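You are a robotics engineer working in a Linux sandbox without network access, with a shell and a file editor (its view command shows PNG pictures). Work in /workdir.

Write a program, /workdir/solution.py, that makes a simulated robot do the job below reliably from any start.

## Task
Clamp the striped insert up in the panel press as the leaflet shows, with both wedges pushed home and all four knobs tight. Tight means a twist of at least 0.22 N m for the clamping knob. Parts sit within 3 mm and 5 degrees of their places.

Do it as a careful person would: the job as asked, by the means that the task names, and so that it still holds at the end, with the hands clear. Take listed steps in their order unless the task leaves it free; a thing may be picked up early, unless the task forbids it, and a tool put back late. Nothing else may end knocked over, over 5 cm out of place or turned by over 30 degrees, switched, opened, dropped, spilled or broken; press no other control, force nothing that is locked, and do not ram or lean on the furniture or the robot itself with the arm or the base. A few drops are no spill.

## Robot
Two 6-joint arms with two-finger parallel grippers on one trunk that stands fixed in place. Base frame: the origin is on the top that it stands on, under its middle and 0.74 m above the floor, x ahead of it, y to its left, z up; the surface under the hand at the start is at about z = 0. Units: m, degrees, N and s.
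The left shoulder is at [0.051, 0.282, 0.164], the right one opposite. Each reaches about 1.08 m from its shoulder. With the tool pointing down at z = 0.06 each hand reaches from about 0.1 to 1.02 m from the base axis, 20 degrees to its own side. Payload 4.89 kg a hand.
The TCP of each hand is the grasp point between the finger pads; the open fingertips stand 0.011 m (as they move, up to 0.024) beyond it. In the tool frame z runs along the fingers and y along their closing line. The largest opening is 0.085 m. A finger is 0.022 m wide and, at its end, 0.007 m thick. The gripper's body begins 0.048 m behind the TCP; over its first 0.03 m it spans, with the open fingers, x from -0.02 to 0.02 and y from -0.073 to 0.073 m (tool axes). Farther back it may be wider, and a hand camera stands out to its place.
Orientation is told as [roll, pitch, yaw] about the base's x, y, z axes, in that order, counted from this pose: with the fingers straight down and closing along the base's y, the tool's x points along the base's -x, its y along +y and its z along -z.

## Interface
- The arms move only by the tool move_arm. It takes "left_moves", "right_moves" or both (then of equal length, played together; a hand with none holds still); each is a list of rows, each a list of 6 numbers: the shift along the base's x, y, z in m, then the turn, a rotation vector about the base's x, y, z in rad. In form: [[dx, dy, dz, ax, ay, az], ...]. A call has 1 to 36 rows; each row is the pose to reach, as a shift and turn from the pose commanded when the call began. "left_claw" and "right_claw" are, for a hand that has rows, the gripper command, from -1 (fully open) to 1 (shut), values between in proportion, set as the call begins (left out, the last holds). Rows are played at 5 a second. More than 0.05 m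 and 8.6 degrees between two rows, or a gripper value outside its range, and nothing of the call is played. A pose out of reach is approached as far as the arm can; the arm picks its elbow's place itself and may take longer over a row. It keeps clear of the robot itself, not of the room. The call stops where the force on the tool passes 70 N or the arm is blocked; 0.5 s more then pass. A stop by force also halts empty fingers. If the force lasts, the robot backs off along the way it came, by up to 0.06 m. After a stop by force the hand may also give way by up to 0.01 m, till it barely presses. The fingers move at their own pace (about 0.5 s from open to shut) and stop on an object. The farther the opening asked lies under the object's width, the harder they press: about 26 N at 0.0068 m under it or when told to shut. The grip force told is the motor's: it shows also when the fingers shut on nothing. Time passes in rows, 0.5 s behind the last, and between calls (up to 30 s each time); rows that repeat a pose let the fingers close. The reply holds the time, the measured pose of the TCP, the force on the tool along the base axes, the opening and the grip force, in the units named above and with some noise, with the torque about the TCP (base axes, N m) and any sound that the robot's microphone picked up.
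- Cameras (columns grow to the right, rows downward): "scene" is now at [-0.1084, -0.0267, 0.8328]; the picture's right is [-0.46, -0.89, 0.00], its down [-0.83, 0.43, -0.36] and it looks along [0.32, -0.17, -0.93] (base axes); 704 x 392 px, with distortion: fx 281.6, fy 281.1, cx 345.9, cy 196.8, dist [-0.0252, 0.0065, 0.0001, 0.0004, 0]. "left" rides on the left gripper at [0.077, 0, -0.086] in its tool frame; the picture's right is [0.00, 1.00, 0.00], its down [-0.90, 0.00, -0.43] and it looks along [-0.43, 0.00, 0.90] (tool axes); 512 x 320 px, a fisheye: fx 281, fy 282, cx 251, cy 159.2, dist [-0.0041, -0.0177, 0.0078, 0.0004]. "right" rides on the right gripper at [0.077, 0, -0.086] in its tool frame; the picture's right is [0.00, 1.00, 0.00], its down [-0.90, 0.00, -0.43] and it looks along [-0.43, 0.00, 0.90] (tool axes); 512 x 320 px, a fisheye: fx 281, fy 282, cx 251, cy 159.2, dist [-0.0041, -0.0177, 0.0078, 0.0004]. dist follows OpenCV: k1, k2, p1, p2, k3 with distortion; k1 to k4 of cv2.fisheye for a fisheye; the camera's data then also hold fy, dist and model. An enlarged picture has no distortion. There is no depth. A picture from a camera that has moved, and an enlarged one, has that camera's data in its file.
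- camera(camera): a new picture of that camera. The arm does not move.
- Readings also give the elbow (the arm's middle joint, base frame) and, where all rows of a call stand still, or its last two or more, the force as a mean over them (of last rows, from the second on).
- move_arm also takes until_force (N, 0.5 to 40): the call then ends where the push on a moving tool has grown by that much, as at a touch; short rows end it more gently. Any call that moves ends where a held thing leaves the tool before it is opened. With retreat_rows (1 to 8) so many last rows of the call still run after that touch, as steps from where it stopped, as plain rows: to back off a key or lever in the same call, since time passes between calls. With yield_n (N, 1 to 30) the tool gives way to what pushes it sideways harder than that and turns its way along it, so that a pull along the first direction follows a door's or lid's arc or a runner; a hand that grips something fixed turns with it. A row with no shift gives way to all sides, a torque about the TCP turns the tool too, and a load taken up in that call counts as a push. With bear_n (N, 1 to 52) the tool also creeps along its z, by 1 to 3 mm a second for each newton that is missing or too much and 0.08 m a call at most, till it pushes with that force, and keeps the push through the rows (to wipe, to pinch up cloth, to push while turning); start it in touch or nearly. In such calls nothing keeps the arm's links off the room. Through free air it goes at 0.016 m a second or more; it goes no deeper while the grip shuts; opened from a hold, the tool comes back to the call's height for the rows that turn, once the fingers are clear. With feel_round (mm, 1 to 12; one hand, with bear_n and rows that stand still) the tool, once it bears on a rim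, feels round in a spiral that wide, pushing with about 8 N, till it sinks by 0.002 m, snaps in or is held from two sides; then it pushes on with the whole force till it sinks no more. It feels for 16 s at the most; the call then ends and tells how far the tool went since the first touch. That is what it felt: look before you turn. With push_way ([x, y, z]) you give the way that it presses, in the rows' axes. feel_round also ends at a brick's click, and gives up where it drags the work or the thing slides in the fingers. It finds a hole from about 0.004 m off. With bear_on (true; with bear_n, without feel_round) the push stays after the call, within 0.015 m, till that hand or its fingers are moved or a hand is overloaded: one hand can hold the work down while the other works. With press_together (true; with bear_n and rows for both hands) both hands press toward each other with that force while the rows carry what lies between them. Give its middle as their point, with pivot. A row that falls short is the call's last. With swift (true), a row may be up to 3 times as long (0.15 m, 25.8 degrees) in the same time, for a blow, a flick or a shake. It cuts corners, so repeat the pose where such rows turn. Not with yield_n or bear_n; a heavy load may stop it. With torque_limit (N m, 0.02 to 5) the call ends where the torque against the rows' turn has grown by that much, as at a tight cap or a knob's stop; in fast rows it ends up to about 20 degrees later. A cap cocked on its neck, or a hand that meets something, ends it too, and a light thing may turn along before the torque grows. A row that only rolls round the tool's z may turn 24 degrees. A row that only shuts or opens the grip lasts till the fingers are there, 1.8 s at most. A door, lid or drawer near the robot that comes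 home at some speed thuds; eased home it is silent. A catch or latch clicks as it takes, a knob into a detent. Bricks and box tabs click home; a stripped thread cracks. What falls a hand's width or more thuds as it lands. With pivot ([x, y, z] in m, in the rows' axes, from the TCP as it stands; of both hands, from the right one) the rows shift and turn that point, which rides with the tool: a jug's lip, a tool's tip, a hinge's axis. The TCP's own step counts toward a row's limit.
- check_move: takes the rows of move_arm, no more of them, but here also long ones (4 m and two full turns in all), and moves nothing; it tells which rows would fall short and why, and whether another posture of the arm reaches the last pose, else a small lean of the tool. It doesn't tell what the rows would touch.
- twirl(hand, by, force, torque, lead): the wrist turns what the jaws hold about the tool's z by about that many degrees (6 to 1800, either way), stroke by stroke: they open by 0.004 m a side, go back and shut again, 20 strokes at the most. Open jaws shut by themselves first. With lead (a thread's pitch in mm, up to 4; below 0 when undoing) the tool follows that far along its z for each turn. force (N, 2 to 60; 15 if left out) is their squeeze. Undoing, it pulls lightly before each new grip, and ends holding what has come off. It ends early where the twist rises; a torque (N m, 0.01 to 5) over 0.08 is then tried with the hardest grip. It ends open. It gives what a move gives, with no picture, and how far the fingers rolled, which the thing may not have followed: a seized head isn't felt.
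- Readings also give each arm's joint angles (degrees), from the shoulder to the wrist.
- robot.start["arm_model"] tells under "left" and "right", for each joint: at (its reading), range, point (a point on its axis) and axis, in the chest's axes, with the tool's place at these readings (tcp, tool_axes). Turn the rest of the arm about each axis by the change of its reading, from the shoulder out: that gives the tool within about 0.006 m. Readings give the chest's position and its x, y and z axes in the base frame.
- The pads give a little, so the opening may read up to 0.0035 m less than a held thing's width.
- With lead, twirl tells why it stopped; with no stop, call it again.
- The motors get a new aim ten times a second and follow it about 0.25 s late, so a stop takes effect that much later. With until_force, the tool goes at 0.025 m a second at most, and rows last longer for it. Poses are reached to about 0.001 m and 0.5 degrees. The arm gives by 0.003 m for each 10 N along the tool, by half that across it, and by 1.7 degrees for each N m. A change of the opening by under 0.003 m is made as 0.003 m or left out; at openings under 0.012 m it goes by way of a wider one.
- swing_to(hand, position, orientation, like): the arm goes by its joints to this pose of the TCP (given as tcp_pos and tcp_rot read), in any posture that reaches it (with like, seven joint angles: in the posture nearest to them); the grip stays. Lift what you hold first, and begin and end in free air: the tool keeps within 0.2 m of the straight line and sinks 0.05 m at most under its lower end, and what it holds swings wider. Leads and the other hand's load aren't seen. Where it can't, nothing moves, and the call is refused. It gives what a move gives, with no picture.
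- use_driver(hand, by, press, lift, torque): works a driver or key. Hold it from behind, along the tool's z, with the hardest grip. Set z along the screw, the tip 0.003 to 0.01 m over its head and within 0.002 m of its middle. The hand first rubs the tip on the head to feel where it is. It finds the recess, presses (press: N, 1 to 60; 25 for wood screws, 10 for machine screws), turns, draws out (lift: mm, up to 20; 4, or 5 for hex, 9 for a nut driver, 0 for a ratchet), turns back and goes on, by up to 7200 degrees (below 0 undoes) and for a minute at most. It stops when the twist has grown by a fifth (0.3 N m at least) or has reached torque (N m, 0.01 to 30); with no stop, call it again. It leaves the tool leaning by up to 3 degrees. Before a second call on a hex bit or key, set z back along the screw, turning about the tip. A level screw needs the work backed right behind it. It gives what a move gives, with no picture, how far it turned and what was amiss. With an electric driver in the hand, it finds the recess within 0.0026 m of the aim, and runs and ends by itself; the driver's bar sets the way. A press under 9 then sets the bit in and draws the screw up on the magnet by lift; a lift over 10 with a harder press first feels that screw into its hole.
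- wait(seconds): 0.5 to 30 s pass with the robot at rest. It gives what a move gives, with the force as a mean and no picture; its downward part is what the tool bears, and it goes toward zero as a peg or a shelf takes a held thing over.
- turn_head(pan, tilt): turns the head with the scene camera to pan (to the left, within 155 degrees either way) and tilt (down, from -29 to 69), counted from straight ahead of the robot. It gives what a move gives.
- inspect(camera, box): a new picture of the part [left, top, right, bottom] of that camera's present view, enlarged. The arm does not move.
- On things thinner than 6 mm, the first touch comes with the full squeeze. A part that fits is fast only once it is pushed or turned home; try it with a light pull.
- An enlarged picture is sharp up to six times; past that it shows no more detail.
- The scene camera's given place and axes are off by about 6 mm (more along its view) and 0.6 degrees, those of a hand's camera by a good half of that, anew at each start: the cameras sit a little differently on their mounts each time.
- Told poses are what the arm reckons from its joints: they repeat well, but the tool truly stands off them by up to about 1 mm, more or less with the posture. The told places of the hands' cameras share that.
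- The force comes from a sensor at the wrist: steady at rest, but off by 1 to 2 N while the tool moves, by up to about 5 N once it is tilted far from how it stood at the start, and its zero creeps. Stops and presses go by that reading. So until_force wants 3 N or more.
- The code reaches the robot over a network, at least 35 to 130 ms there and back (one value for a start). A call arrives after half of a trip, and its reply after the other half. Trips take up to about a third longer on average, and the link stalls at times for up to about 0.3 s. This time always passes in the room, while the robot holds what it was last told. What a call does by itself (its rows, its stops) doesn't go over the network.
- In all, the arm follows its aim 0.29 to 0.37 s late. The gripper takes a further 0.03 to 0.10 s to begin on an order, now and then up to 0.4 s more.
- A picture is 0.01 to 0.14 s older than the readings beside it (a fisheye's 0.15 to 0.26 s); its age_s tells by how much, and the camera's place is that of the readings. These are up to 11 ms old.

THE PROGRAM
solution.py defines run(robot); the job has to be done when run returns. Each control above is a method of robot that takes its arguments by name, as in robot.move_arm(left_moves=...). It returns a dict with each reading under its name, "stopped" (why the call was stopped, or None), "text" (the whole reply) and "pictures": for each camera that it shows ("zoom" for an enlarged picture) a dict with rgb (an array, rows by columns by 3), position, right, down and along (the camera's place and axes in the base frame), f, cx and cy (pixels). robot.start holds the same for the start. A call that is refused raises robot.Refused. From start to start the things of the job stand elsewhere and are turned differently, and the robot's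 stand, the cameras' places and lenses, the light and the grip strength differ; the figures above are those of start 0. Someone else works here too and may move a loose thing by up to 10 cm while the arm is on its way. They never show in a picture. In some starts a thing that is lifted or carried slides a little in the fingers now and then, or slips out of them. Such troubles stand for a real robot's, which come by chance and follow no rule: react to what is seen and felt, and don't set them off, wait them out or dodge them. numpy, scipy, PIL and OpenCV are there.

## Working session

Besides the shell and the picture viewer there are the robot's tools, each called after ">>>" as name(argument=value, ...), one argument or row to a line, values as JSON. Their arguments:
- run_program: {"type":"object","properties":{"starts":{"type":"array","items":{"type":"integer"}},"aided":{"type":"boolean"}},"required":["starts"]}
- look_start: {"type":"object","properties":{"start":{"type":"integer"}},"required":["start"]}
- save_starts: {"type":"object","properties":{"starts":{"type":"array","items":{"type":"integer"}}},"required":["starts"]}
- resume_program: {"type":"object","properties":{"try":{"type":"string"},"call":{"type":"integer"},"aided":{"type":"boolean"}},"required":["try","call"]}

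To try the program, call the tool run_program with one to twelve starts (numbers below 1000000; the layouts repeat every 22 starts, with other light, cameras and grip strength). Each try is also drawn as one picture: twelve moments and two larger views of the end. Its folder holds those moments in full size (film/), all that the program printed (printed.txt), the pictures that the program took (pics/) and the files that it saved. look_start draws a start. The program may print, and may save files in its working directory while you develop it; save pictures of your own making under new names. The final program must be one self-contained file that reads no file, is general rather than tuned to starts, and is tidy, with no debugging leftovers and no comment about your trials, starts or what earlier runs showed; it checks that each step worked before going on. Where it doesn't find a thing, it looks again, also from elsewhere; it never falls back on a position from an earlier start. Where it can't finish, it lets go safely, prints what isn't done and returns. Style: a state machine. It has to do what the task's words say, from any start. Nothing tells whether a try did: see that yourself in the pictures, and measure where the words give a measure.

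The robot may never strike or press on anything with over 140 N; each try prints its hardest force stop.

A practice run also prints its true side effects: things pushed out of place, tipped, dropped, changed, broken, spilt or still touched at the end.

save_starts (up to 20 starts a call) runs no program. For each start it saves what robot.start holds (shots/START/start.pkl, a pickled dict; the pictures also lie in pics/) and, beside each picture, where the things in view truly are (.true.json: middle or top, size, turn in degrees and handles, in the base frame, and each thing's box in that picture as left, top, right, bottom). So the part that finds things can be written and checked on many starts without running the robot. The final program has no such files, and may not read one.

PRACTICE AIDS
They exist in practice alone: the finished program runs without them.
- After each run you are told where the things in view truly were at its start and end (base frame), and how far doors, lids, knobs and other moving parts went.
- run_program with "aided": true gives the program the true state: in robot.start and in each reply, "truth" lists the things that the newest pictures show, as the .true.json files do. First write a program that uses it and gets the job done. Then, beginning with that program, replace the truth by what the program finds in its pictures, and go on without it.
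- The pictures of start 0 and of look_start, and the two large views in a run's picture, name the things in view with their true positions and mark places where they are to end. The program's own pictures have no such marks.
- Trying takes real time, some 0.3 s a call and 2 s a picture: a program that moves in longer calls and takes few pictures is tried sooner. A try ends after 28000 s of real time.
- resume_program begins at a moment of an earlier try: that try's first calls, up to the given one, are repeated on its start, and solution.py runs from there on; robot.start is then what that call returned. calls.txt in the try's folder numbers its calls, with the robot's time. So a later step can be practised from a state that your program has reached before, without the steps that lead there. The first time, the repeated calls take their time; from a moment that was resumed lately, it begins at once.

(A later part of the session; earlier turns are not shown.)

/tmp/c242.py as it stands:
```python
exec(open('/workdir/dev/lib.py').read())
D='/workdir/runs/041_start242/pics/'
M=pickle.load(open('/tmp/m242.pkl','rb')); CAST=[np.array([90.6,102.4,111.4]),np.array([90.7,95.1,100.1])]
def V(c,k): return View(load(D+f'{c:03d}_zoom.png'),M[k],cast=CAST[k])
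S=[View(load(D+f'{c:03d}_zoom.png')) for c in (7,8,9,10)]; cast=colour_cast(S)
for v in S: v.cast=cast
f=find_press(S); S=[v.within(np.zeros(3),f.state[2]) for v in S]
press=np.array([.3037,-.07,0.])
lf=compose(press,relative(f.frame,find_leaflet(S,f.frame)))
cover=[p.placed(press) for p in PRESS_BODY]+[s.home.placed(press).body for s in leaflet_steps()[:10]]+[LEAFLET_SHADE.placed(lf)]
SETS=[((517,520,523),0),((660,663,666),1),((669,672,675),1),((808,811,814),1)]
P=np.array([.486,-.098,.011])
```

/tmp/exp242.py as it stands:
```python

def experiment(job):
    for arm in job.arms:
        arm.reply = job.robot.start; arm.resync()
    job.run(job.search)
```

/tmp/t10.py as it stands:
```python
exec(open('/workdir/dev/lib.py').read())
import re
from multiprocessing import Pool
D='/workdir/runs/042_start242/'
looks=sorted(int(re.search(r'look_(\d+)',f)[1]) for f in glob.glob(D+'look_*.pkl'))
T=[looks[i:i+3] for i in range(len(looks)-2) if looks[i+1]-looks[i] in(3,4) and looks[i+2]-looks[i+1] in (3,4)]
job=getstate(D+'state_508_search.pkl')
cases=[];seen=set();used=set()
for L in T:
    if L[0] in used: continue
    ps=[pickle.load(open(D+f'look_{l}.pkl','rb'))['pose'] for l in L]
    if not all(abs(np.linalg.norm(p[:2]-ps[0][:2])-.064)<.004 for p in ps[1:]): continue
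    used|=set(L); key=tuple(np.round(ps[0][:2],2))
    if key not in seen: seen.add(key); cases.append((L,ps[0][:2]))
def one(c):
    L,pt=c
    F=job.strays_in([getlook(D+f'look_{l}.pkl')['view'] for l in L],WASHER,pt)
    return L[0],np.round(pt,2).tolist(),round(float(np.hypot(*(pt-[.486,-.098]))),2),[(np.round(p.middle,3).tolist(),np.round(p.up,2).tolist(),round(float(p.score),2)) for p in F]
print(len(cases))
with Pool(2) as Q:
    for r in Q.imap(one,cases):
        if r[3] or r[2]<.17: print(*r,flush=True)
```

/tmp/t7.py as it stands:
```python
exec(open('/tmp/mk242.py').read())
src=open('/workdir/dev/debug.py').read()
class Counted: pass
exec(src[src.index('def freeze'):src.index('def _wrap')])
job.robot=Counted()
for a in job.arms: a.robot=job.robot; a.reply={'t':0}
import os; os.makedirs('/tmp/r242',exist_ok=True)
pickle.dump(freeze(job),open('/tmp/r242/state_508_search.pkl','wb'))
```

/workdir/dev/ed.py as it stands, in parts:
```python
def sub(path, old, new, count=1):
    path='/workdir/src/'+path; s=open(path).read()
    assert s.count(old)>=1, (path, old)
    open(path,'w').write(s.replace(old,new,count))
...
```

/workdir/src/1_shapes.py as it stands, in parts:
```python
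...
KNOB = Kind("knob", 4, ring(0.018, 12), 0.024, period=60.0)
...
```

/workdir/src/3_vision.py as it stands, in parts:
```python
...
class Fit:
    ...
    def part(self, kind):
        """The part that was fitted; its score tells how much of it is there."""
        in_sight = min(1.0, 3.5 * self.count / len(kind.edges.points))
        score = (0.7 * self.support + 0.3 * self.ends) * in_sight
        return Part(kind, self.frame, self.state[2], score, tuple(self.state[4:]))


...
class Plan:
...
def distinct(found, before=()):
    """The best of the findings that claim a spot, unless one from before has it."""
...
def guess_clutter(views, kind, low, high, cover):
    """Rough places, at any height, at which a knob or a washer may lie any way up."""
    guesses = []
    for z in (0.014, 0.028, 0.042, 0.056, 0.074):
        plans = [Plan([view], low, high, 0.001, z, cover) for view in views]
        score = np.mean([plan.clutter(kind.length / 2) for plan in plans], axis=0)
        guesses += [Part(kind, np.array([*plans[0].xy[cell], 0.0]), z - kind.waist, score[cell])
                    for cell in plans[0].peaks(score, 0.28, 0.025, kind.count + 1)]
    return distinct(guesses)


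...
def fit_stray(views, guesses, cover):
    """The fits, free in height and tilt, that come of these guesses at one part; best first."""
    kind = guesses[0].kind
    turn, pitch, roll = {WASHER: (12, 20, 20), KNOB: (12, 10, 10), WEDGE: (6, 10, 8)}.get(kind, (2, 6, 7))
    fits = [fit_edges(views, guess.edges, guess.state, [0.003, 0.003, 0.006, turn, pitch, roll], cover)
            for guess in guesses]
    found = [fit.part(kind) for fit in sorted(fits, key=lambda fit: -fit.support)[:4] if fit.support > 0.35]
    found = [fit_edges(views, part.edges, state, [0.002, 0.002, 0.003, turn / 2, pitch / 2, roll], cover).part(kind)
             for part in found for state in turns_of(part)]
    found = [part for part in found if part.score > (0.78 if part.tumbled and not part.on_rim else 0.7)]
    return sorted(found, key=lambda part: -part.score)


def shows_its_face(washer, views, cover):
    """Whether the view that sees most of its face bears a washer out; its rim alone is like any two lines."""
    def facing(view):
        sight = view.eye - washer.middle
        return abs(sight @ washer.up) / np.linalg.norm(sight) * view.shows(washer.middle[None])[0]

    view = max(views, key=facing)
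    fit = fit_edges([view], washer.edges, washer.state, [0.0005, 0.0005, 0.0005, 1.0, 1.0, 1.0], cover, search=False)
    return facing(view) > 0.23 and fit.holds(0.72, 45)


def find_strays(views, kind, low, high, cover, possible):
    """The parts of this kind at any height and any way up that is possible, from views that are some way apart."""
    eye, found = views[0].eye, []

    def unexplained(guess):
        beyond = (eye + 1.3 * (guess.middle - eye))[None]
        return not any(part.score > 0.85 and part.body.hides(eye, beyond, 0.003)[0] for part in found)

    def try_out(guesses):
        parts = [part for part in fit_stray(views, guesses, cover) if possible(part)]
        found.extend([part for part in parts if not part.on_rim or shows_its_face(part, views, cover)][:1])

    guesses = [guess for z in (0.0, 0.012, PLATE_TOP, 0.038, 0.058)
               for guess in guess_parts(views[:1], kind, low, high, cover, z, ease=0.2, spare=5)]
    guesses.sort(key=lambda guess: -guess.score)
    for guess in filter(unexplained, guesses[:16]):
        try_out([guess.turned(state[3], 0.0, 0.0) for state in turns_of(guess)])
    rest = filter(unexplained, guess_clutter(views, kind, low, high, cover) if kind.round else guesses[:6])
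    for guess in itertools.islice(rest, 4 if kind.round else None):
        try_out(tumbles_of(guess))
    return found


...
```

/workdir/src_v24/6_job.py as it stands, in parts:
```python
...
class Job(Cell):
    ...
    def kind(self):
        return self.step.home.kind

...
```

```bash
cd /workdir && cat src/6_job.py
```

```text
# ---------------------------------------------------------------- the job

WEDGE_HOME = 0.0665
LEAD = 0.00125
RUN_DOWN = 1500.0
TIGHT = 0.4
PROOF = 0.3
PATIENCE = 10


@dataclass(eq=False)
class Step:
    """A part's place in the press, and where it is set down before it is pushed there."""
    home: Part
    landing: np.ndarray


def leaflet_steps():
    steps, edge = [], FENCE_X
    for kind in (MAPLE, WALNUT, PADAUK, WALNUT, MAPLE, BAR):
        home = np.array([edge - kind.width / 2, 0.0, 90.0])
        steps.append(Step(Part(kind, home, PLATE_TOP), home - [0.0088 if kind is BAR else 0.018, 0, 0]))
        edge -= kind.width
    for side in (-1, 1):
        home = np.array([edge - 0.0076, side * WEDGE_HOME, side * 94.09])
        steps.append(Step(Part(WEDGE, home, PLATE_TOP), home + [-0.0022, side * 0.031, 0]))
    caul_z = PLATE_TOP + MAPLE.height
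    seats = [Part(CAUL, np.array([0.0, y, 0.0]), caul_z) for y in (-STUD_Y, STUD_Y)]
    for kind, z in ((WASHER, caul_z + CAUL.height), (KNOB, caul_z + CAUL.height + WASHER.height)):
        seats += [Part(kind, np.array([*stud, 0.0]), z) for stud in STUDS]
    return steps + [Step(seat, seat.frame) for seat in seats]


class Job(Cell):
    """The state machine. Each state is a method that returns the next one."""

    def __init__(self, robot):
        super().__init__(robot)
        self.steps = leaflet_steps()
        self.slack_knobs = [step.home for step in self.steps if step.home.kind is KNOB]
        self.slack_knobs.sort(key=lambda knob: (knob.frame[1], -knob.frame[0]))
        self.surveyed = False
        self.part = None
        self.way = None
        self.placed = None
        self.lost_at = None
        self.blocked = []
        self.cramped = None
        self.troubles = 0
        self.repeats = 0
        self.searches = 0

    def run(self, state):
        while state is not None:
            try:
                state = state()
            except (Trouble, self.robot.Refused) as trouble:
                print(f"{state.__name__}: {trouble}")
                self.troubles += 1
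                state = self.recover if self.troubles < PATIENCE else self.give_up

    @property
    def step(self):
        return self.steps[0]

    @property
    def kind(self):
        return self.step.home.kind

    @property
    def due(self):
        """The steps that may come next: like parts in like places are taken in any order."""
        return list(itertools.takewhile(lambda step: step.home.kind is self.kind, self.steps))

    @property
    def wanted(self):
        return [step.home.kind for step in self.steps]

    @property
    def at_hand(self):
        """The loose parts of the kind that is due."""
        return [part for part in self.loose if part.kind is self.kind]

    @property
    def in_sight(self):
        """Whether a part of the kind that is due has been seen beyond doubt."""
        return any(self.likelihood(part) > 0.6 for part in self.at_hand)

    @property
    def missing(self):
        """Whether a part of the kind that is due is unaccounted for."""
        return len(self.at_hand) < self.wanted.count(self.kind)

    @property
    def height_to_pass(self):
        """How far over its seat the present part clears what it has to go into."""
        top = STUD_TOP if self.kind in (CAUL, WASHER, KNOB) else PLATE_TOP + MAPLE.height
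        return top - self.step.home.z

    def choose(self, step):
        self.steps.insert(0, self.steps.pop(self.steps.index(step)))

    def landings(self, step, load, press):
        """The poses of the hand that bring this load to a step's landing."""
        period = 15.0 if load.kind.round else load.kind.period
        return [pose_at(compose(compose(press, step.landing + [0, 0, turn]), inverse(load.frame)), step.home.z - load.z)
                for turn in np.arange(0, 360, period)]

    # -- finding and taking a part

    def survey(self):
        """Find the press, calibrate the hands' cameras on it, and map the bench."""
        self.gaze = GAZES[self.troubles % len(GAZES)]
        views = self.overview()
        seen = find_press(views)
        if seen is None:
            raise Trouble("the press isn't in sight")
        self.press, self.scene_press = seen.frame, seen
        levelled = [view.within(np.zeros(3), seen.state[2]) for view in views]
        self.map_fixtures(levelled, seen.frame)
        for arm in self.arms:
            self.calibrate(arm)
        self.map_fixtures(levelled, seen.frame)
        self.map_parts(views, seen, KINDS, self.wanted)
        self.map_rail()
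        self.map_behind_press(self.wanted)
        self.surveyed, self.troubles = True, 0
        return self.approach

    def ways_to_take(self, parts):
        """Grips on these parts, and drags too where no grip is an easy one."""
        ways = [grip for part in parts for grip in grips_on(part, self.room(part))]
        if not ways or (min(way.cost for way in ways) > 2.5 and self.repeats < 2):
            ways += [drag for part in parts for drag in drags_for(part, self.room(part))]
        for way, pose in itertools.product(ways, self.blocked):
            way.cost += 3.0 * (np.linalg.norm(way.pose[:2] - pose[:2]) < 0.005 and abs(wrap(way.pose[3] - pose[3])) < 8)
        return ways

    def placing_effort(self, arm, way):
        if way.load is None or way.part.tumbled:
            return 1.5 + 10 * (way.part.tumbled and arm is self.cramped)
        return min(5.0, *(self.effort(arm, pose) for step in self.due
                          for pose in self.landings(step, way.load, self.press)))

    def approach(self):
        """Bring a hand over the easiest part of the kind that is due, and look at it. One that is astray goes first."""
        if not self.steps:
            return self.tighten
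        if not self.at_hand:
            return self.search
        parts = [part for part in self.at_hand if part.astray] or self.at_hand
        way = self.reach(self.ways_to_take(parts), 0.085, self.placing_effort)
        self.part = parts[0] if way is None else way.part
        self.lost_at = self.part.frame[:2]
        if way is None:
            self.vacant.append(self.part)
            raise Trouble(f"no hand can get at a {self.kind.name}")
        self.part = self.locate(self.part)
        if self.part is None:
            self.blocked.append(way.pose)
            raise Trouble(f"the {self.kind.name} isn't where it was seen")
        return self.close_in

    def close_in(self):
        """Set the hand just over the part; the hand that has seen it, if it can."""
        self.way = self.reach(self.ways_to_take([self.part]), 0.03,
                              lambda arm, way: self.placing_effort(arm, way) + 20 * (arm is not self.arm))
        if self.way is None:
            raise Trouble(f"there is no room to take the {self.kind.name}")
        return self.pick if self.way.shift is None else self.draw_clear

    def pick(self):
        """Take the part and lift it. One that lay aslant or tumbled is laid down level first.

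        The fingers feel for what a flat washer lies on and shut only a little on it, or they would ride up over it.
        """
        arm, part, grip = self.arm, self.part, self.way
        kind = part.kind
        short = self.lower(grip.pose[2])
        if short > max(0.0022, kind.height - kind.waist + grip_depth(part) - 0.005):
            self.blocked.append(grip.pose)
            raise Trouble(f"the fingers met something beside the {kind.name}")
        flat_washer = kind is WASHER and part.z != RAIL_TOP and not any(part.tilt)
        if flat_washer:
            self.lower(grip.pose[2] - 0.004, 4.0, 0.001)
            skimming = arm.position[2] + tip_length(kind.width) - tip_length(arm.width) + 0.0002
            arm.send([self.height(skimming if arm.reply["stopped"] else grip.pose[2])] * 2)
        self.grip(kind.width - 0.004 if flat_washer else 0.0)
        if not self.holding(part):
            raise Trouble(f"the fingers didn't shut on the {kind.name}")
        self.load = Part(kind, grip.load.frame, part.z - arm.position[2], tilt=part.tilt)
        self.loose.remove(part)
        self.shift(self.height(arm.aim[2] + 0.02), step=0.007, hold=1)
        self.repeats = 0
        if any(part.tilt):
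            self.troubles += 1
            return self.put_aside
        self.measure_load(0.008)
        return self.carry

    def draw_clear(self):
        """Draw a part that is hemmed in a little way along the bench, with fingertips on its top."""
        arm, part, drag = self.arm, self.part, self.way
        raised = part.body.top - part.z - part.kind.height
        over = arm.unwound(drag.pose + [0, 0, 0.008 + raised, 0])
        self.repeats += 1
        touches = (self.repeats <= 5
                   and arm.follow([over, over - drag.shift * drag.stoops], step=0.005, until_force=8.0)
                   and self.lower(drag.pose[2] - 0.002, step=0.003) < 0.0055 + raised)
        if touches:
            arm.line(arm.aim + drag.shift, step=0.002, bear_n=8.0)
            part.frame = part.frame + drag.shift[:3]
        if drag.stoops:
            arm.follow([self.height(max(over[2], arm.aim[2])), over], step=0.012)
        if not touches:
            self.blocked.append(drag.pose)
            raise Trouble(f"the {part.kind.name} can't be drawn clear")
        self.rise()
        return self.approach

    # -- putting it in its place

    def carry(self):
        """Take the load over its landing; a knob so that the wrist has its whole roll ahead."""
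        arm, room, options = self.arm, self.room(), []
        boxes = hand_boxes(arm.width + 0.006)
        for step in self.due:
            poses = self.landings(step, self.load, self.press)
            if self.kind is KNOB:
                poses = [np.array([*poses[0][:3], sweep(arm, poses[0], room)[0]])]
            options += [(self.effort(arm, pose) + abs(arm.unwound(pose)[3] - arm.aim[3]) / 200
                         + np.linalg.norm(pose[:2] - arm.aim[:2])
                         - 200 * room.clearance(pose + [0, 0, 0.012, 0], boxes), step, pose) for pose in poses]
        for _, step, pose in sorted(options, key=lambda option: option[0])[:10]:
            path = self.route(pose + [0, 0, self.height_to_pass + 0.012, 0], pose)
            if path:
                self.choose(step)
                self.travel(path)
                return self.seat
        raise Trouble(f"this hand can't take the {self.kind.name} to its place")

    def line_up(self, slack, above):
        """Look, and bring the load this far over its landing; the hand's pose at the landing."""
        arm = self.arm
        press = self.press_in(self.measure_load(slack))
        poses = self.landings(self.step, self.load, press)
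        pose = arm.unwound(min(poses, key=lambda p: abs(wrap(p[3] - arm.aim[3]))))
        if self.kind.round:
            over_stud = (*compose(press, self.step.landing)[:2], arm.aim[3])
            pose = pose_at(compose(over_stud, (*-self.load.frame[:2], 0)), pose[2])
        elif self.kind.length == BAR.length:
            pose = pose_at(compose(level(pose), (-0.0003, 0.0, 0.0)), pose[2])
        self.shift(pose + [0, 0, above, 0], hold=2)
        return pose

    def wiggle(self, pose, offsets):
        """Slide the load about on what it has met, bearing lightly, and go down again."""
        arm = self.arm
        z = arm.position[2] - 0.0015
        arm.follow([pose_at(compose(level(pose), (x, y, 0.0)), z) for x, y in offsets], step=0.001, until_force=20.0)
        arm.line(pose_at(level(pose), z))
        self.lower(pose[2], step=0.003)

    def seat(self):
        """Lower the load into its place.

        A washer is let go just over the caul, which a push there would tip, and the bar
        just over the plate, since only the very fingertip fits in between it and the staves.
        """
        arm, kind = self.arm, self.kind
        above = self.height_to_pass + 0.004
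        self.line_up(0.006, above + 0.002)
        pose = self.line_up(0.0015, above)
        pose[:2] += np.clip(arm.aim[:2] - arm.position[:2], -0.0006, 0.0006)
        highest = pose[2] + {BAR: 0.0065, CAUL: 0.005, WASHER: 0.007, KNOB: 0.0105}.get(kind, 0.0025)
        pose[2] += 0.004 if kind in (BAR, WASHER, KNOB) else -0.002
        arm.line(pose, step=0.003, until_force=6.0)
        for radius in (0.0015, 0.0025):
            if arm.position[2] > highest and self.holding(self.load):
                lengthwise = [(0, 0), (radius + 0.001, 0), (-radius - 0.001, 0)]
                self.wiggle(pose, lengthwise if kind.length == BAR.length else ring(radius, 8))
        if not self.holding(self.load):
            raise Trouble(f"the {kind.name} has left the fingers")
        if arm.position[2] > highest:
            raise Trouble(f"the {kind.name} doesn't go down")
        return self.start_thread if kind is KNOB else self.let_go

    def note_placed(self):
        self.placed = Part(self.kind, self.step.landing.copy(), self.step.home.z)
        self.seated.append(self.placed)
        self.load, self.repeats = None, 0

    def let_go(self):
        self.grip(self.arm.width + (0.004 if self.kind is BAR else 0.0055))
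        self.note_placed()
        self.rise()
        if self.kind.length == BAR.length:
            return self.push_up
        return self.drive_wedge if self.kind is WEDGE else self.check

    def set_fingers_down(self, x, y):
        """Set the shut fingers just over the plate at this spot of the press; their pose in its frame."""
        poses = [np.array([x, y, PLATE_TOP + 0.0035 + tip_length(0.0), yaw]) for yaw in (90.0, -90.0)]
        room, boxes = self.room().between(TALL), hand_boxes(0.0)
        grips = [Grip(pose, 0.0, -200 * room.clearance(pose, boxes)) for pose in map(self.on_press, poses)]
        grip = self.reach(grips, 0.02)
        if grip is None:
            raise Trouble(f"no hand can get behind the {self.kind.name}")
        pose = poses[grip is grips[1]]
        self.arm.line(self.on_press(pose), step=0.004, until_force=6.0)
        if self.arm.position[2] > pose[2] + 0.002:
            raise Trouble(f"the fingers met something behind the {self.kind.name}")
        return pose

    def push_up(self):
        """Push the stave or bar against what is there before it."""
        part, home = self.placed, self.step.home
        pose = self.set_fingers_down(part.frame[0] - part.kind.width / 2 - 0.018, 0.0)
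        pose[0] = home.frame[0] - part.kind.width / 2 - 0.0125
        self.arm.line(self.on_press(pose + [0.003, 0, 0, 0]), step=0.003, until_force=15.0)
        part.frame = home.frame.copy()
        self.shift(self.on_press(pose - [0.005, 0, 0, 0]))
        self.rise()
        return self.check

    def drive_wedge(self):
        """Push the wedge along the bar to its place: by its thick end, or back by its thin one."""
        wedge, home = self.placed, self.step.home
        out = math.copysign(1.0, wedge.frame[1] - home.frame[1])
        reach = out * (WEDGE.length / 2 + 0.011)
        lane = -0.082 if out * home.frame[1] > 0 else -0.088
        pose = self.set_fingers_down(lane, wedge.frame[1] + reach + out * 0.006)
        arm, pose[1] = self.arm, home.frame[1] + reach
        if arm.line(self.on_press(pose + [0, out * 0.002, 0, 0]), step=0.002, until_force=10.0):
            lag = np.clip(to_local(self.press, arm.position[:2])[1] - pose[1] - out * 0.002, -0.001, 0.001)
            arm.line(self.on_press(pose - [0, lag, 0, 0]), step=0.001, until_force=10.0)
        wedge.frame = np.array([home.frame[0], to_local(self.press, arm.position[:2])[1] - reach, home.frame[2]])
        self.shift(self.on_press(pose + [0, wedge.frame[1] - home.frame[1] + out * 0.005, 0, 0]))
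        self.rise()
        return self.check

    def check(self):
        """Look whether the part sits in its place, and push it again if it doesn't."""
        part, home = self.placed, self.step.home
        spot = part.placed(self.press).frame
        seen = self.inspect_seat(part)
        if seen is None and self.hover(spot, 0.16):
            seen = self.inspect_seat(part, 0.006)
        if seen is not None:
            part.frame = seen.frame
            off = seen.frame - home.frame
            self.repeats += 1
            if part.kind is WEDGE and not -0.0012 < off[1] * np.sign(home.frame[1]) < 0.0015 and self.repeats < 4:
                return self.drive_wedge
            if part.kind.length == BAR.length and off[0] < -0.0018 and self.repeats < 3:
                return self.push_up
        elif part.kind is not KNOB:
            self.seated.remove(part)
            self.placed, self.lost_at = None, spot[:2]
            raise Trouble(f"the {part.kind.name} doesn't show in its place")
        return self.tick_off

    def tick_off(self):
        self.steps.pop(0)
        self.placed, self.lost_at, self.blocked = None, None, []
        self.troubles = self.repeats = self.searches = 0
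        return self.approach

    # -- the knobs

    def start_thread(self):
        """Turn the knob a little on its stud; a light pull tells whether it has caught the thread."""
        arm = self.arm
        lowest = sweep(arm, arm.aim, self.room())[1]
        arm.send([self.height(arm.position[2] - 0.001)] * 2)
        arm.screw(np.clip(arm.aim[3] - lowest, 5.0, 60.0), 8.0, LEAD, torque_limit=0.2)
        pose = self.height(arm.position[2])
        arm.send([pose + [0, 0, 0.002, 0]] * 3)
        if arm.position[2] - pose[2] < 0.001:
            arm.send([pose])
            self.note_placed()
            return self.run_down
        self.repeats += 1
        if self.repeats % 3 == 0:
            raise Trouble("the knob doesn't catch the thread")
        self.rise(0.012, 0.0)
        return self.carry

    def wind(self, most, rate, torque):
        """Screw the knob in the fingers down in strokes, to this torque; how far it turned."""
        arm, turned = self.arm, 0.0
        highest, lowest = sweep(arm, arm.aim, self.room())
        while turned < most - 1:
            if arm.aim[3] - lowest < 5:
                self.grip(KNOB_OPENING)
                if not arm.screw(arm.aim[3] - highest, 23.0):
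                    raise Trouble(f"the hand was stopped: {arm.reply['stopped']}")
                self.grip(0.0)
            if not self.holding(self.slack_knobs[0]):
                raise Trouble("the fingers didn't shut on the knob")
            before = arm.aim[3]
            went_on = arm.screw(min(before - lowest, most - turned, 36 * rate), rate, LEAD, torque_limit=torque)
            turned += before - arm.aim[3]
            if not went_on:
                if "torque" not in (arm.reply["stopped"] or ""):
                    raise Trouble(f"the hand was stopped: {arm.reply['stopped']}")
                break
        return turned

    def holds_twist(self, rest):
        """Turn the knob on by small steps: whether it stands the proof twist, counted from the reading at rest."""
        for _ in range(8):
            self.arm.screw(1.5, 1.5)
            if self.arm.read("wrist_torque")[2] - rest > PROOF:
                return True
        return False

    def leave_knob(self):
        self.grip(KNOB_OPENING)
        self.rise(0.0, 0.125)

    def run_down(self):
        """Run the knob down to just over its washer: tightened alone, it would tip the caul."""
        self.wind(RUN_DOWN - 60, 23.0, 0.2)
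        self.leave_knob()
        return self.check

    def tighten(self):
        """Tighten the knobs in turn. One is done when, at a later visit, it hardly gives and stands the proof."""
        if not self.slack_knobs:
            return self.finish
        knob, room = self.slack_knobs[0], self.room()
        for arm in sorted(self.arms, key=lambda arm: arm is not self.arm):
            pose = pose_at(compose(arm.press, knob.frame), knob.body.top - 0.011 + tip_length(KNOB.width))
            pose[3] = sweep(arm, pose, room)[0]
            if self.reach([Grip(pose, KNOB_OPENING)], 0.03, lambda other, _: 0.0 if other is arm else np.inf):
                break
        else:
            raise Trouble("no hand can get at a knob")
        if self.lower(pose[2]) > 0.003:
            raise Trouble("the fingers met something beside the knob")
        rest = arm.read("wrist_torque")[2]
        self.grip(0.0)
        turned = self.wind(2400.0, 9.0, TIGHT)
        tight = turned < 30 and self.holds_twist(rest)
        self.leave_knob()
        self.slack_knobs = self.slack_knobs[1:] + [knob] * (not tight)
        self.repeats += 1
        if turned > 2390 or (self.repeats > 20 and not tight):
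            raise Trouble("a knob turns without getting tight")
        return self.tighten

    def finish(self):
        for arm in self.arms:
            self.park(arm)
        return self.report

    def report(self):
        missing = [f"{self.wanted.count(kind)} x {kind.name}" for kind in KINDS if kind in self.wanted]
        undone = [f"not in place: {', '.join(missing)}"] if missing else []
        undone += [f"knobs not tight: {len(self.slack_knobs)}"] if self.slack_knobs else []
        print("Not done: " + "; ".join(undone) if undone else "Done: the insert is clamped up in the press.")
        return None

    # -- when something goes wrong

    def recover(self):
        """Get the hand up and find out what it holds."""
        arm = self.arm
        arm.wait()
        arm.resync()
        if self.load is not None and self.holding(self.load):
            if not self.load.tumbled:
                self.load.tilt = (20.0, 0.0)
            self.rise(0.02, 0.0 if not arm.lean.any() else CRUISE)
            return self.put_aside
        if self.load is not None:
            self.load, self.lost_at = None, arm.aim[:2].copy()
        if self.part in self.loose:
            self.loose.remove(self.part)
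        if arm.read("grasp_force") > 5 and arm.width > 0.002:
            self.grip(min(arm.width + 0.007, FULL_OPENING))
        self.rise(0.0)
        if not self.surveyed:
            return self.survey
        if not self.steps:
            return self.tighten
        return self.search if self.placed is None else self.check

    def set_down(self):
        """Lower the load till it rests on something, let go of it and draw the fingers back."""
        arm, load = self.arm, self.load
        self.lower(0.015, step=0.003)
        self.grip(arm.width + 0.012)
        self.load, self.lost_at = None, arm.position[:2] + 0.02 * arm.axes[:2, 2]
        if not load.tumbled and not arm.lean.any():
            self.loose.append(Part(load.kind, compose(level(arm.pose), load.frame), 0.0, 1.0))
        self.shift(arm.aim - [*(0.035 * arm.axes[:, 2]), 0.0], step=0.006)
        self.rise()

    def free_spots(self, sides):
        """Poses on the bench with room for the load and for a lean to one of these sides, each with its side."""
        arm, room, spots = self.arm, self.room(), []
        boxes = np.vstack([hand_boxes(arm.width + 0.014), part_box(self.load)])
        for spot in itertools.product(np.arange(-0.26, 0.25, 0.03), np.arange(-0.39, 0.4, 0.03)):
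            point = to_world(self.press, spot)
            near = room.near(point, 0.4 if sides else 0.25)
            for turn, side in itertools.product(range(0, 360, 30 if sides else 90), sides or (None,)):
                pose = np.array([*point, tip_length(arm.width) + 0.002, arm.aim[3] + turn])
                cost = (self.effort(arm, pose) + min(3.0, max(self.effort(other, pose) for other in self.arms))
                        + 2 * np.linalg.norm(point - arm.aim[:2]) + abs(wrap(turn)) / 200)
                space = 0.03 * (cost < np.inf and abs(point[1]) < 0.46 and max(point[0], arm.side * point[1]) > 0.12)
                if sides and space:
                    space = 1.5 * space_to_lean(arm, level(pose) + [0, 0, side], near) * (abs(arm.roll(pose)) < 130)
                if space > 0.006 and near.clearance(pose, boxes) > 0.006:
                    spots.append((cost - 150 * near.clearance(pose, boxes, space), pose, side))
        return [spot[1:] for spot in sorted(spots, key=lambda spot: spot[0])]

    def put_aside(self):
        """Set the load down on a free spot of the bench, to take it anew; a tumbled one with the hand leaning."""
        tried = list(self.blocked)
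        choices = dict.fromkeys((righting(self.load, self.arm.width), ()))
        for pose, side in itertools.chain.from_iterable(map(self.free_spots, choices)):
            if len(tried) > 30 or any(np.linalg.norm(pose[:2] - other[:2]) < 0.05 for other in tried):
                continue
            tried.append(pose)
            path = self.route(pose + [0, 0, 0.045 if side is None else 0.06, 0], pose)
            if path:
                self.travel(path)
                if side is not None:
                    self.blocked.append(pose)
                    self.lean_over(turn_z(pose[3] + side)[:, 1])
                    self.blocked.pop()
                elif len(choices) > 1:
                    self.cramped = self.arm
                self.set_down()
                if self.troubles >= PATIENCE:
                    return self.finish
                return self.search if self.missing else self.approach
        raise Trouble(f"there is no room to set the {self.load.kind.name} down")

    def lean_over(self, axis):
        """Turn the load about this axis. A knob that has far to go is first taken anew with the hand leaning back."""
        arm, above = self.arm, self.arm.aim
        if self.load.kind is KNOB and self.load.up[2] < 0.34:
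            self.lower(0.015, step=0.003)
            self.grip(KNOB_OPENING)
            head = self.load.placed(level(arm.pose), arm.position[2]).middle.clip([-1.0, -1.0, 0.012])
            pose = np.r_[head + Rotation.from_rotvec(LEAN_BACK * axis).apply([0.0, 0.0, 0.017]), above[3]]
            self.shift(pose + [0, 0, 0.01, 0])
            arm.lean_to(LEAN_BACK * axis)
            self.lower(pose[2], step=0.003)
            self.grip(0.0)
            self.shift(above)
        arm.lean_to(LEAN * axis)

    def lies_ready(self, step, part):
        """Whether a loose part lies in this step's place, or needs no more than the usual push to get there."""
        home = step.home
        x, y, yaw = relative(self.press, part.frame) - home.frame
        if part.kind is WEDGE:
            near = abs(x) < 0.006 and -0.008 < y * np.sign(home.frame[1]) < 0.05
        elif part.kind.length == BAR.length:
            near = -0.04 < x < 0.002 and abs(y) < 0.002
        else:
            near = math.hypot(x, y) < 0.002
        return near and abs(wrap(yaw, part.kind.period)) < 8 and abs(part.z - home.z) < 0.003 and part.up[2] > 0.995

    def search(self):
        """Find a missing part again: near where it was, on the press, in a new overview, then all over the bench.

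        Every other time the overview is left out, in case it misleads.
        """
        kind = self.kind
        if self.lost_at is not None:
            self.scan(kind, self.lost_at, self.wanted)
            for spot in (self.lost_at, self.press[:2]):
                if self.missing:
                    self.scan(kind, spot, self.wanted)
        for step, part in itertools.product(self.due, self.at_hand):
            if kind is not KNOB and self.lies_ready(step, part):
                self.choose(step)
                self.loose.remove(part)
                self.note_placed()
                self.placed.frame = relative(self.press, part.frame)
                return self.check
        self.searches += not self.in_sight
        if not self.in_sight and self.searches % 2:
            views = self.overview()
            seen = fit_edges(views, PRESS_EDGES, self.scene_press.state, [0.001, 0.001, 0.001, 0.2, 0, 0],
                             self.bodies()[len(PRESS_BODY):])
            self.map_parts(views, seen, [kind], self.wanted)
        for spot in itertools.product((0.0, -0.22, 0.22), (0.0, -0.2, 0.2, -0.4, 0.4)):
            if not self.in_sight:
                self.scan(kind, to_world(self.press, spot), self.wanted)
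        if not self.at_hand:
            self.troubles += 3
            self.vacant = []
            raise Trouble(f"no {kind.name} is in sight")
        return self.approach

    def give_up(self):
        """Put down what is held and clear the hands, as far as that can be done."""
        excess = self.troubles - PATIENCE
        if excess > 4:
            return self.report
        self.arm.wait()
        if self.load is None or not self.holding(self.load):
            self.load = None
            self.grip(min(self.arm.width + 0.007, FULL_OPENING))
        elif excess < 2:
            return self.put_aside
        else:
            self.set_down()
        return self.finish


def run(robot):
    job = Job(robot)
    job.run(job.survey)
```

```bash
cd /workdir && cat > /tmp/e1.py <<'EOF'
from ed import *
sub('3_vision.py','''    guesses = []
    for z in (0.014, 0.028''','''    guesses, most = [], 3 if kind is KNOB else 5
    for z in (0.014, 0.028''')
sub('3_vision.py','''0.28, 0.025, kind.count + 1)]
    return distinct(guesses)''','''0.28, 0.025, most)]
    return distinct(guesses)[:most + 1]''')
sub('3_vision.py','''    rest = filter(unexplained, guess_clutter(views, kind, low, high, cover) if kind.round else guesses[:6])
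    for guess in itertools.islice(rest, 4 if kind.round else None):
''','''    for guess in filter(unexplained, guess_clutter(views, kind, low, high, cover) if kind.round else guesses[:6]):
''')
sub('3_vision.py','''    found = [fit.part(kind) for fit in sorted(fits, key=lambda fit: -fit.support)[:4] if fit.support > 0.35]
''','''    fits = sorted(fits, key=lambda fit: -fit.support)[:10 if guesses[0].on_rim else 4]
    found = [fit.part(kind) for fit in fits if fit.support > 0.35]
''')
sub('3_vision.py','facing(view) > 0.23','facing(view) > 0.21')
EOF
PYTHONPATH=dev:$PYTHONPATH python3 /tmp/e1.py && ./build.sh && python3 dev/lint.py; time python3 -u /tmp/t10.py
```

```text
2308 lines; long: []
21
693 [0.52, -0.07] 0.05 [([0.486, -0.097, 0.011], [-0.49, 0.87, 0.02], 0.86)]
704 [0.43, 0.02] 0.13 [([0.486, -0.098, 0.011], [-0.49, 0.87, 0.01], 0.81)]
721 [0.49, -0.1] 0.0 []
Still running in the background as job /tmp/bash_jobs.1000/9bfc9e0edcb1 (pid 15721).
```

```bash
cat /tmp/bash_jobs.1000/9bfc9e0edcb1/stdout /tmp/bash_jobs.1000/9bfc9e0edcb1/stderr; cd /workdir; cat /tmp/mk242.py; cat resume.py; cat dev/debug.py; cat build.sh
```

```text
2308 lines; long: []
21
693 [0.52, -0.07] 0.05 [([0.486, -0.097, 0.011], [-0.49, 0.87, 0.02], 0.86)]
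704 [0.43, 0.02] 0.13 [([0.486, -0.098, 0.011], [-0.49, 0.87, 0.01], 0.81)]
721 [0.49, -0.1] 0.0 []
732 [0.39, -0.04] 0.11 [([0.485, -0.098, 0.01], [-0.49, 0.87, 0.03], 0.76)]
741 [0.4, -0.04] 0.11 [([0.485, -0.098, 0.011], [-0.48, 0.87, 0.03], 0.78)]
918 [0.43, 0.01] 0.13 []

real	13m10.711s
user	25m28.314s
sys	0m12.899s
exec(open('/tmp/c242.py').read())
class R: start=pickle.load(open('/workdir/shots/242/start.pkl','rb'))
job=Job(R()); job.press=press; job.scene_press=f; job.surveyed=True
for a,m,c,p in zip(job.arms,M,CAST,([.3036,-.0704,.0866],[.3038,-.0698,.006])): a.mount,a.cast,a.press,a.parked=m,c,np.array(p),True
job.map_fixtures(S,f.frame)
S0=[View(load(D+f'{c:03d}_zoom.png'),cast=cast) for c in (7,8,9,10)]
job.map_parts(S0,f,[WASHER,KNOB],job.wanted); job.map_rail(); job.loose=[p for p in job.loose if p.kind is KNOB]
keep=[s for s in job.steps if s.home.kind is KNOB or (s.home.kind is WASHER and s.home.frame[0]<0 and s.home.frame[1]<0)]
job.seated=[s.home for s in job.steps if s not in keep]; job.steps=keep
# python3 resume.py runs/X/state_N_name.pkl [more states] [extra.py]: builds a solution.py that goes on from the state that matches
import sys,os,base64,zlib,re
S=[]
for f in [a for a in sys.argv[1:] if a.endswith('.pkl')]:
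    n,name=re.search(r'state_(\d+)_(\w+)\.pkl',f).groups()
    S.append((int(n),name,base64.b64encode(zlib.compress(open(f,'rb').read())).decode())); print(f.split('/')[-2],'resume at call',n)
open('/tmp/res.py','w').write(open('/workdir/dev/thaw.py').read()+f"""
import base64, zlib
STATES = {S!r}
def _run(robot):
    jobs = [(thaw(pickle.loads(zlib.decompress(base64.b64decode(b))), robot), n, name) for n, name, b in STATES]
    job, CALLS[0], name = min(jobs, key=lambda j: abs(j[0].arm.reply["t"] - robot.start["t"]) + 1000 * np.linalg.norm(j[0].arm.position - robot.start[j[0].arm.hand + "_tcp_pos"])) if len(jobs) > 1 else jobs[0]
    JOB[0] = job
    if 'experiment' in globals(): return experiment(job)
    job.run(getattr(job, name))
""")
os.system('/workdir/build.sh /workdir/dev/debug.py /tmp/res.py '+' '.join(a for a in sys.argv[1:] if a.endswith('.py')))


# ---- development only: logging
import pickle, time, traceback
np.set_printoptions(precision=4, suppress=True, linewidth=170)
_log = open("log.txt", "w")
def log(*a):
    print(*a, file=_log, flush=True)
_print = print
def print(*a, **k):
    if "file" in k: return _print(*a, **k)
    _print(*a, file=_log, flush=True)
    if ": " in str(a[0]) and "over its seat" not in str(a[0]): _print(*a)
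_fit = fit_edges
def fit_edges(views, edges, state, spread, *a, **k):
    f = _fit(views, edges, state, spread, *a, **k)
    import sys
    who = sys._getframe(1).f_code.co_name
    if who != "refine":
        log("   fit", who, "d", np.round((f.state - np.array(state)) * [1e3, 1e3, 1e3, 1, 1, 1], 2), "sup", round(f.support, 2), f.count, *([np.round(f.mount * [1e3, 1e3, 1e3, 1, 1, 1], 2)] if "mount_spread" in k else []))
    return f
CALLS = [0]
class Counted:
    def __init__(self, robot): self._r = robot
    def __getattr__(self, name):
        v = getattr(self._r, name)
        if name in ("start", "Refused"): return v
        def call(*a, **k):
            CALLS[0] += 1
            r = v(*a, **k)
            if name == "check_move":
                bad = [r[x] for x in r if "short" in x]
                if bad: log("   #", CALLS[0], "check", str(bad)[:90])
            elif name == "inspect": log("   #", CALLS[0], "inspect", k)
            elif name in ("twirl",) or "feel_round" in k: log("   #", CALLS[0], name, {x: y for x, y in k.items() if "moves" not in x}, {x: y for x, y in r.items() if not x.startswith(("left_", "right_", "chest", "head", "text", "pictures", "truth"))})
            return r
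        return call
_send = Arm.send
def send(self, path, opening=None, **o):
    ok = _send(self, path, opening, **o)
    log("   #", CALLS[0], self.hand[0], len(path), np.round(path[-1], 4), "" if opening is None else round(opening, 4), o or "", "err", np.round((self.position - path[-1][:3]) * 1e3, 1), self.read("tcp_rot")[:2], "F", self.force, "w", self.width, "g", self.read("grasp_force"), *(["T", self.read("wrist_torque")[2]] if "torque_limit" in o or (JOB[0] and not JOB[0].steps) else []), (self.reply["stopped"] or "")[:150], *[(x, y) for x, y in self.reply.items() if "sound" in x or "heard" in x])
    return ok
Arm.send = send
_look = Arm.look
def look(self, points):
    v = _look(self, points)
    w = copy.copy(v); w.logs = None; w.rgb = v.rgb.astype(np.uint8); w.cover = [(p.outline, p.foot, p.top) for p in v.cover]
    j = JOB[0]
    pickle.dump(dict(view=vars(w), pose=self.pose, width=self.width, press=j.press, load=None if j.load is None else (j.load.kind.name, j.load.frame, j.load.z),
                     seated=[(p.kind.name, p.frame, p.z) for p in j.seated], loose=[(p.kind.name, p.frame, p.z) for p in j.loose]), open(f"look_{CALLS[0]}.pkl", "wb"))
    return v
Arm.look = look
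JOB = [None]
_init = Job.__init__
def init(self, robot):
    JOB[0] = self; _init(self, robot)
Job.__init__ = init
def freeze(o, memo=None):
    memo = {} if memo is None else memo
    if id(o) in memo: return ("@ref", memo[id(o)][0])
    if isinstance(o, Kind): return ("@kind", o.name)
    if isinstance(o, Counted): return ("@robot",)
    if type(o).__name__ in ("Job", "Arm", "Part", "Prism", "Step", "Grip", "Room", "Fit", "Load"):
        memo[id(o)] = (len(memo), o)
        return ("@obj", type(o).__name__, memo[id(o)][0], {k: freeze(v, memo) for k, v in vars(o).items()})
    if isinstance(o, (list, tuple)): return ("@seq", type(o).__name__, [freeze(v, memo) for v in o])
    if isinstance(o, dict): return ("@dict", [(freeze(k, memo), freeze(np.zeros((*v.shape[:2], 0)) if k == "rgb" else v, memo)) for k, v in o.items() if k not in ("pictures", "text", "truth")])
    if isinstance(o, np.ndarray): return ("@arr", o.shape, o.astype(np.float32 if o.size > 1000 else float).tobytes())
    if isinstance(o, np.generic): return o.item()
    if callable(o): return None
    return o
def _wrap(name):
    f = getattr(Job, name)
    def g(self):
        log("==", name, self.steps[0].home.kind.name if self.steps else "", "call", CALLS[0], "t", round(self.arm.reply["t"]), "cpu", round(time.process_time()))
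        with open(f"state_{CALLS[0]}_{name}.pkl", "wb") as fh: pickle.dump(freeze(self), fh)
        return f(self)
    g.__name__ = name
    setattr(Job, name, g)
for _n, _f in list(vars(Job).items()):
    if hasattr(_f, '__code__') and _f.__code__.co_argcount == 1 and _n not in ("run", "note_placed", "set_down", "leave_knob"): _wrap(_n)
_run = run
def run(robot):
    try: _run(Counted(robot))
    except Exception:
        log(traceback.format_exc()); raise
_wind = Job.wind
def wind(self, *a):
    t = _wind(self, *a); log("   wound", round(t)); return t
Job.wind = wind
#!/bin/bash
# ./build.sh [extra files]: concatenates src/*.py and extras into solution.py
cd /workdir; cat src/*.py "$@" > solution.py; python3 -c "import ast;ast.parse(open('/workdir/solution.py').read())"
```

```bash
cd /workdir && python3 /tmp/t7.py && python3 resume.py /tmp/r242/state_508_search.pkl /tmp/exp242.py; grep -n "lost_at" /tmp/t7.py /tmp/mk242.py; sed -n 500,512p runs/041_start242/calls.txt | cut -c1-160; head -30 runs/042_start242/log.txt | cut -c1-170
```

```text
r242 resume at call 508
500 865.8 s inspect
501 867.3 s move_arm
502 868.8 s move_arm
503 869.9 s move_arm
504 871.5 s move_arm
505 871.5 s inspect
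506 879.5 s move_arm
507 883.0 s move_arm
508 884.1 s turn_head
509 884.1 s inspect
510 884.2 s inspect
511 884.2 s inspect
512 884.3 s inspect
== search washer call 508 t 884 cpu 1
   # 510 inspect {'camera': 'scene', 'box': [110, 91, 360, 229]}
   # 511 inspect {'camera': 'scene', 'box': [110, 216, 360, 354]}
   # 512 inspect {'camera': 'scene', 'box': [340, 91, 590, 229]}
   # 513 inspect {'camera': 'scene', 'box': [340, 216, 590, 354]}
   fit search d [-0.02  0.11 -0.24  0.02  0.    0.  ] sup 0.94 614
   # 514 l 34 [ 0.4314  0.2553  0.38   -4.6983]   err [-0.4  0.  -0.1] [0.0, 0.2] F [ 0.2 -0.1 -0.4] w 0.0295 g 0.0 
   # 515 l 2 [  0.3926   0.192    0.38   -15.    ]   err [-0.8 -0.1  0.1] [0.1, 0.2] F [ 0.1  0.4 -0.3] w 0.0295 g 0.1 
   # 517 l 16 [  0.3037  -0.07     0.22   -90.    ] 0.085  err [-0.8  0.6 -0.3] [-0.3, 0.2] F [ 0.2  0.  -0.6] w 0.0853 g 0.0 
   # 518 inspect {'camera': 'left', 'box': [135, 0, 371, 212]}
   # 520 l 4 [  0.3528  -0.0293   0.2197 -89.8995]   err [ 0.5 -0.3  0.2] [0.2, -0.3] F [ 0.  -0.8 -0.5] w 0.0853 g 0.1 
   # 521 inspect {'camera': 'left', 'box': [101, 20, 324, 234]}
   # 523 l 5 [  0.2528  -0.0295   0.2197 -89.8995]   err [ 0.3 -1.1  0.2] [0.2, -0.3] F [ 0.8 -0.1 -0.2] w 0.0853 g 0.0 
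   # 524 inspect {'camera': 'left', 'box': [178, 19, 401, 233]}
   fit fit_stray d [ -0.05  -0.62 -10.92   1.92  -8.43  69.  ] sup 0.0 0
   fit fit_stray d [ 0.73 -2.34  5.2  -1.66 -4.19 66.69] sup 0.81 64
   fit fit_stray d [ 0.18 -2.07  3.16  2.08  3.58 -8.42] sup 0.72 202
   fit fit_stray d [  1.58  -1.77   1.7    4.1  -12.63  57.68] sup 0.89 64
   fit fit_stray d [ 0.23  0.09  0.43  2.42  5.   -3.76] sup 0.64 153
   fit fit_stray d [ -4.8    0.06 -11.55   0.08 -13.82  -6.48] sup 0.29 192
   fit fit_stray d [-0.92 -4.03 -9.01  3.7  54.15 53.01] sup 0.0 0
   fit fit_stray d [-3.   -0.57 -5.47  0.05  3.04 -3.12] sup 0.24 157
   fit fit_stray d [  4.15   1.14  -8.75   0.03 -11.74  32.64] sup 0.29 181
   fit fit_stray d [ -0.     1.17  -3.5   -0.34 -15.84 -17.69] sup 0.16 150
   fit fit_stray d [ 0.37 -2.62 -3.27  0.06  9.64  2.82] sup 0.32 192
   fit fit_stray d [-0.8  -1.25 -0.38  0.32 13.99 20.09] sup 0.47 113
   fit fit_stray d [-0.05 -0.29 -0.14  0.06  0.67  1.95] sup 0.45 111
   fit fit_stray d [  1.4    1.96 -11.52   5.21 -27.37   4.36] sup 0.0 0
   fit fit_stray d [ 1.4  -2.89  0.58 -0.19 -7.43 29.37] sup 0.35 156
   fit fit_stray d [ -5.16  -1.63 -13.25   0.24  -2.29 -61.79] sup 0.88 72
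```

>>> resume_program(
  try="041_start242",
  call=508,
)

```text
start 242: the program ran to its end; ended at 1973 s after 404 calls; force stops 0; side effects: none; picture: runs/043_start242/film.png
truly, at the start (base frame, m): maple stave middle [0.202, -0.32, 0.007], turned 131.0 degrees; walnut strip middle [0.189, -0.193, 0.007], turned 175.0 degrees; padauk stave middle [0.317, -0.277, 0.007], turned -87.0 degrees; walnut strip middle [0.419, -0.334, 0.007], turned -99.0 degrees; maple stave middle [0.463, -0.103, 0.007], turned -87.0 degrees; pressure bar middle [0.511, -0.419, 0.006], turned 119.0 degrees; wedge middle [0.592, 0.216, 0.006], turned -72.0 degrees; caul middle [0.293, 0.101, 0.01], turned -92.0 degrees; wedge middle [0.473, 0.252, 0.006], turned -91.0 degrees; caul middle [0.333, 0.156, 0.01], turned -85.0 degrees; thick washer middle [0.21, 0.208, 0.013], turned -90.0 degrees; thick washer middle [0.259, 0.21, 0.013], turned -87.0 degrees; thick washer middle [0.33, 0.208, 0.013], turned -90.0 degrees; thick washer middle [0.373, 0.209, 0.013], turned -94.0 degrees; clamping knob middle [0.291, 0.299, 0.012], turned -126.0 degrees; clamping knob middle [0.071, 0.141, 0.012], turned 101.0 degrees
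truly, at the end (base frame, m): maple stave middle [0.365, -0.07, 0.031], turned 90.0 degrees; walnut strip middle [0.341, -0.07, 0.031], turned 90.0 degrees; padauk stave middle [0.317, -0.07, 0.031], turned -90.0 degrees; walnut strip middle [0.293, -0.071, 0.031], turned -90.0 degrees; maple stave middle [0.269, -0.07, 0.031], turned -90.0 degrees; pressure bar middle [0.242, -0.07, 0.03], turned 90.0 degrees; wedge middle [0.225, -0.004, 0.03], turned 94.0 degrees; caul middle [0.304, -0.129, 0.048], turned -90.0 degrees; wedge middle [0.225, -0.136, 0.03], turned -94.0 degrees; caul middle [0.304, -0.009, 0.048], turned -90.0 degrees; thick washer middle [0.2, -0.13, 0.059], turned 21.0 degrees; clamping knob middle [0.408, -0.13, 0.073], turned 139.0 degrees; clamping knob middle [0.408, -0.01, 0.073], turned 36.0 degrees; clamping knob middle [0.2, -0.01, 0.073], turned 158.0 degrees; clamping knob middle [0.2, -0.13, 0.073], turned 32.0 degrees
approach: the washer isn't where it was seen
Done: the insert is clamped up in the press.
```

```bash
cd /workdir && grep -v "^   " runs/043_start242/log.txt | head -30; rm -rf src_v25; cp -r src src_v25; ./build.sh; cp solution.py solution_v25.py; python3 dev/lint.py
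```

```text
== search washer call 508 t 884 cpu 0
== approach washer call 617 t 1299 cpu 308
== close_in washer call 620 t 1333 cpu 314
== draw_clear washer call 622 t 1341 cpu 320
== approach washer call 626 t 1348 cpu 320
approach: the washer isn't where it was seen
== recover washer call 629 t 1350 cpu 320
== search washer call 631 t 1352 cpu 320
== approach washer call 640 t 1358 cpu 354
== close_in washer call 643 t 1391 cpu 354
== pick washer call 645 t 1394 cpu 354
== carry washer call 651 t 1402 cpu 354
== seat washer call 653 t 1408 cpu 355
== let_go washer call 658 t 1413 cpu 355
== check washer call 660 t 1416 cpu 355
== tick_off washer call 661 t 1416 cpu 355
== approach knob call 661 t 1416 cpu 355
== close_in knob call 664 t 1422 cpu 356
== pick knob call 666 t 1425 cpu 356
== carry knob call 670 t 1431 cpu 356
== seat knob call 673 t 1441 cpu 356
== start_thread knob call 678 t 1446 cpu 357
== run_down knob call 682 t 1452 cpu 357
== check knob call 701 t 1498 cpu 357
== tick_off knob call 702 t 1498 cpu 357
== approach knob call 702 t 1498 cpu 357
== close_in knob call 705 t 1504 cpu 357
== pick knob call 707 t 1507 cpu 357
== carry knob call 711 t 1512 cpu 358
== seat knob call 714 t 1524 cpu 359
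2308 lines; long: []
```

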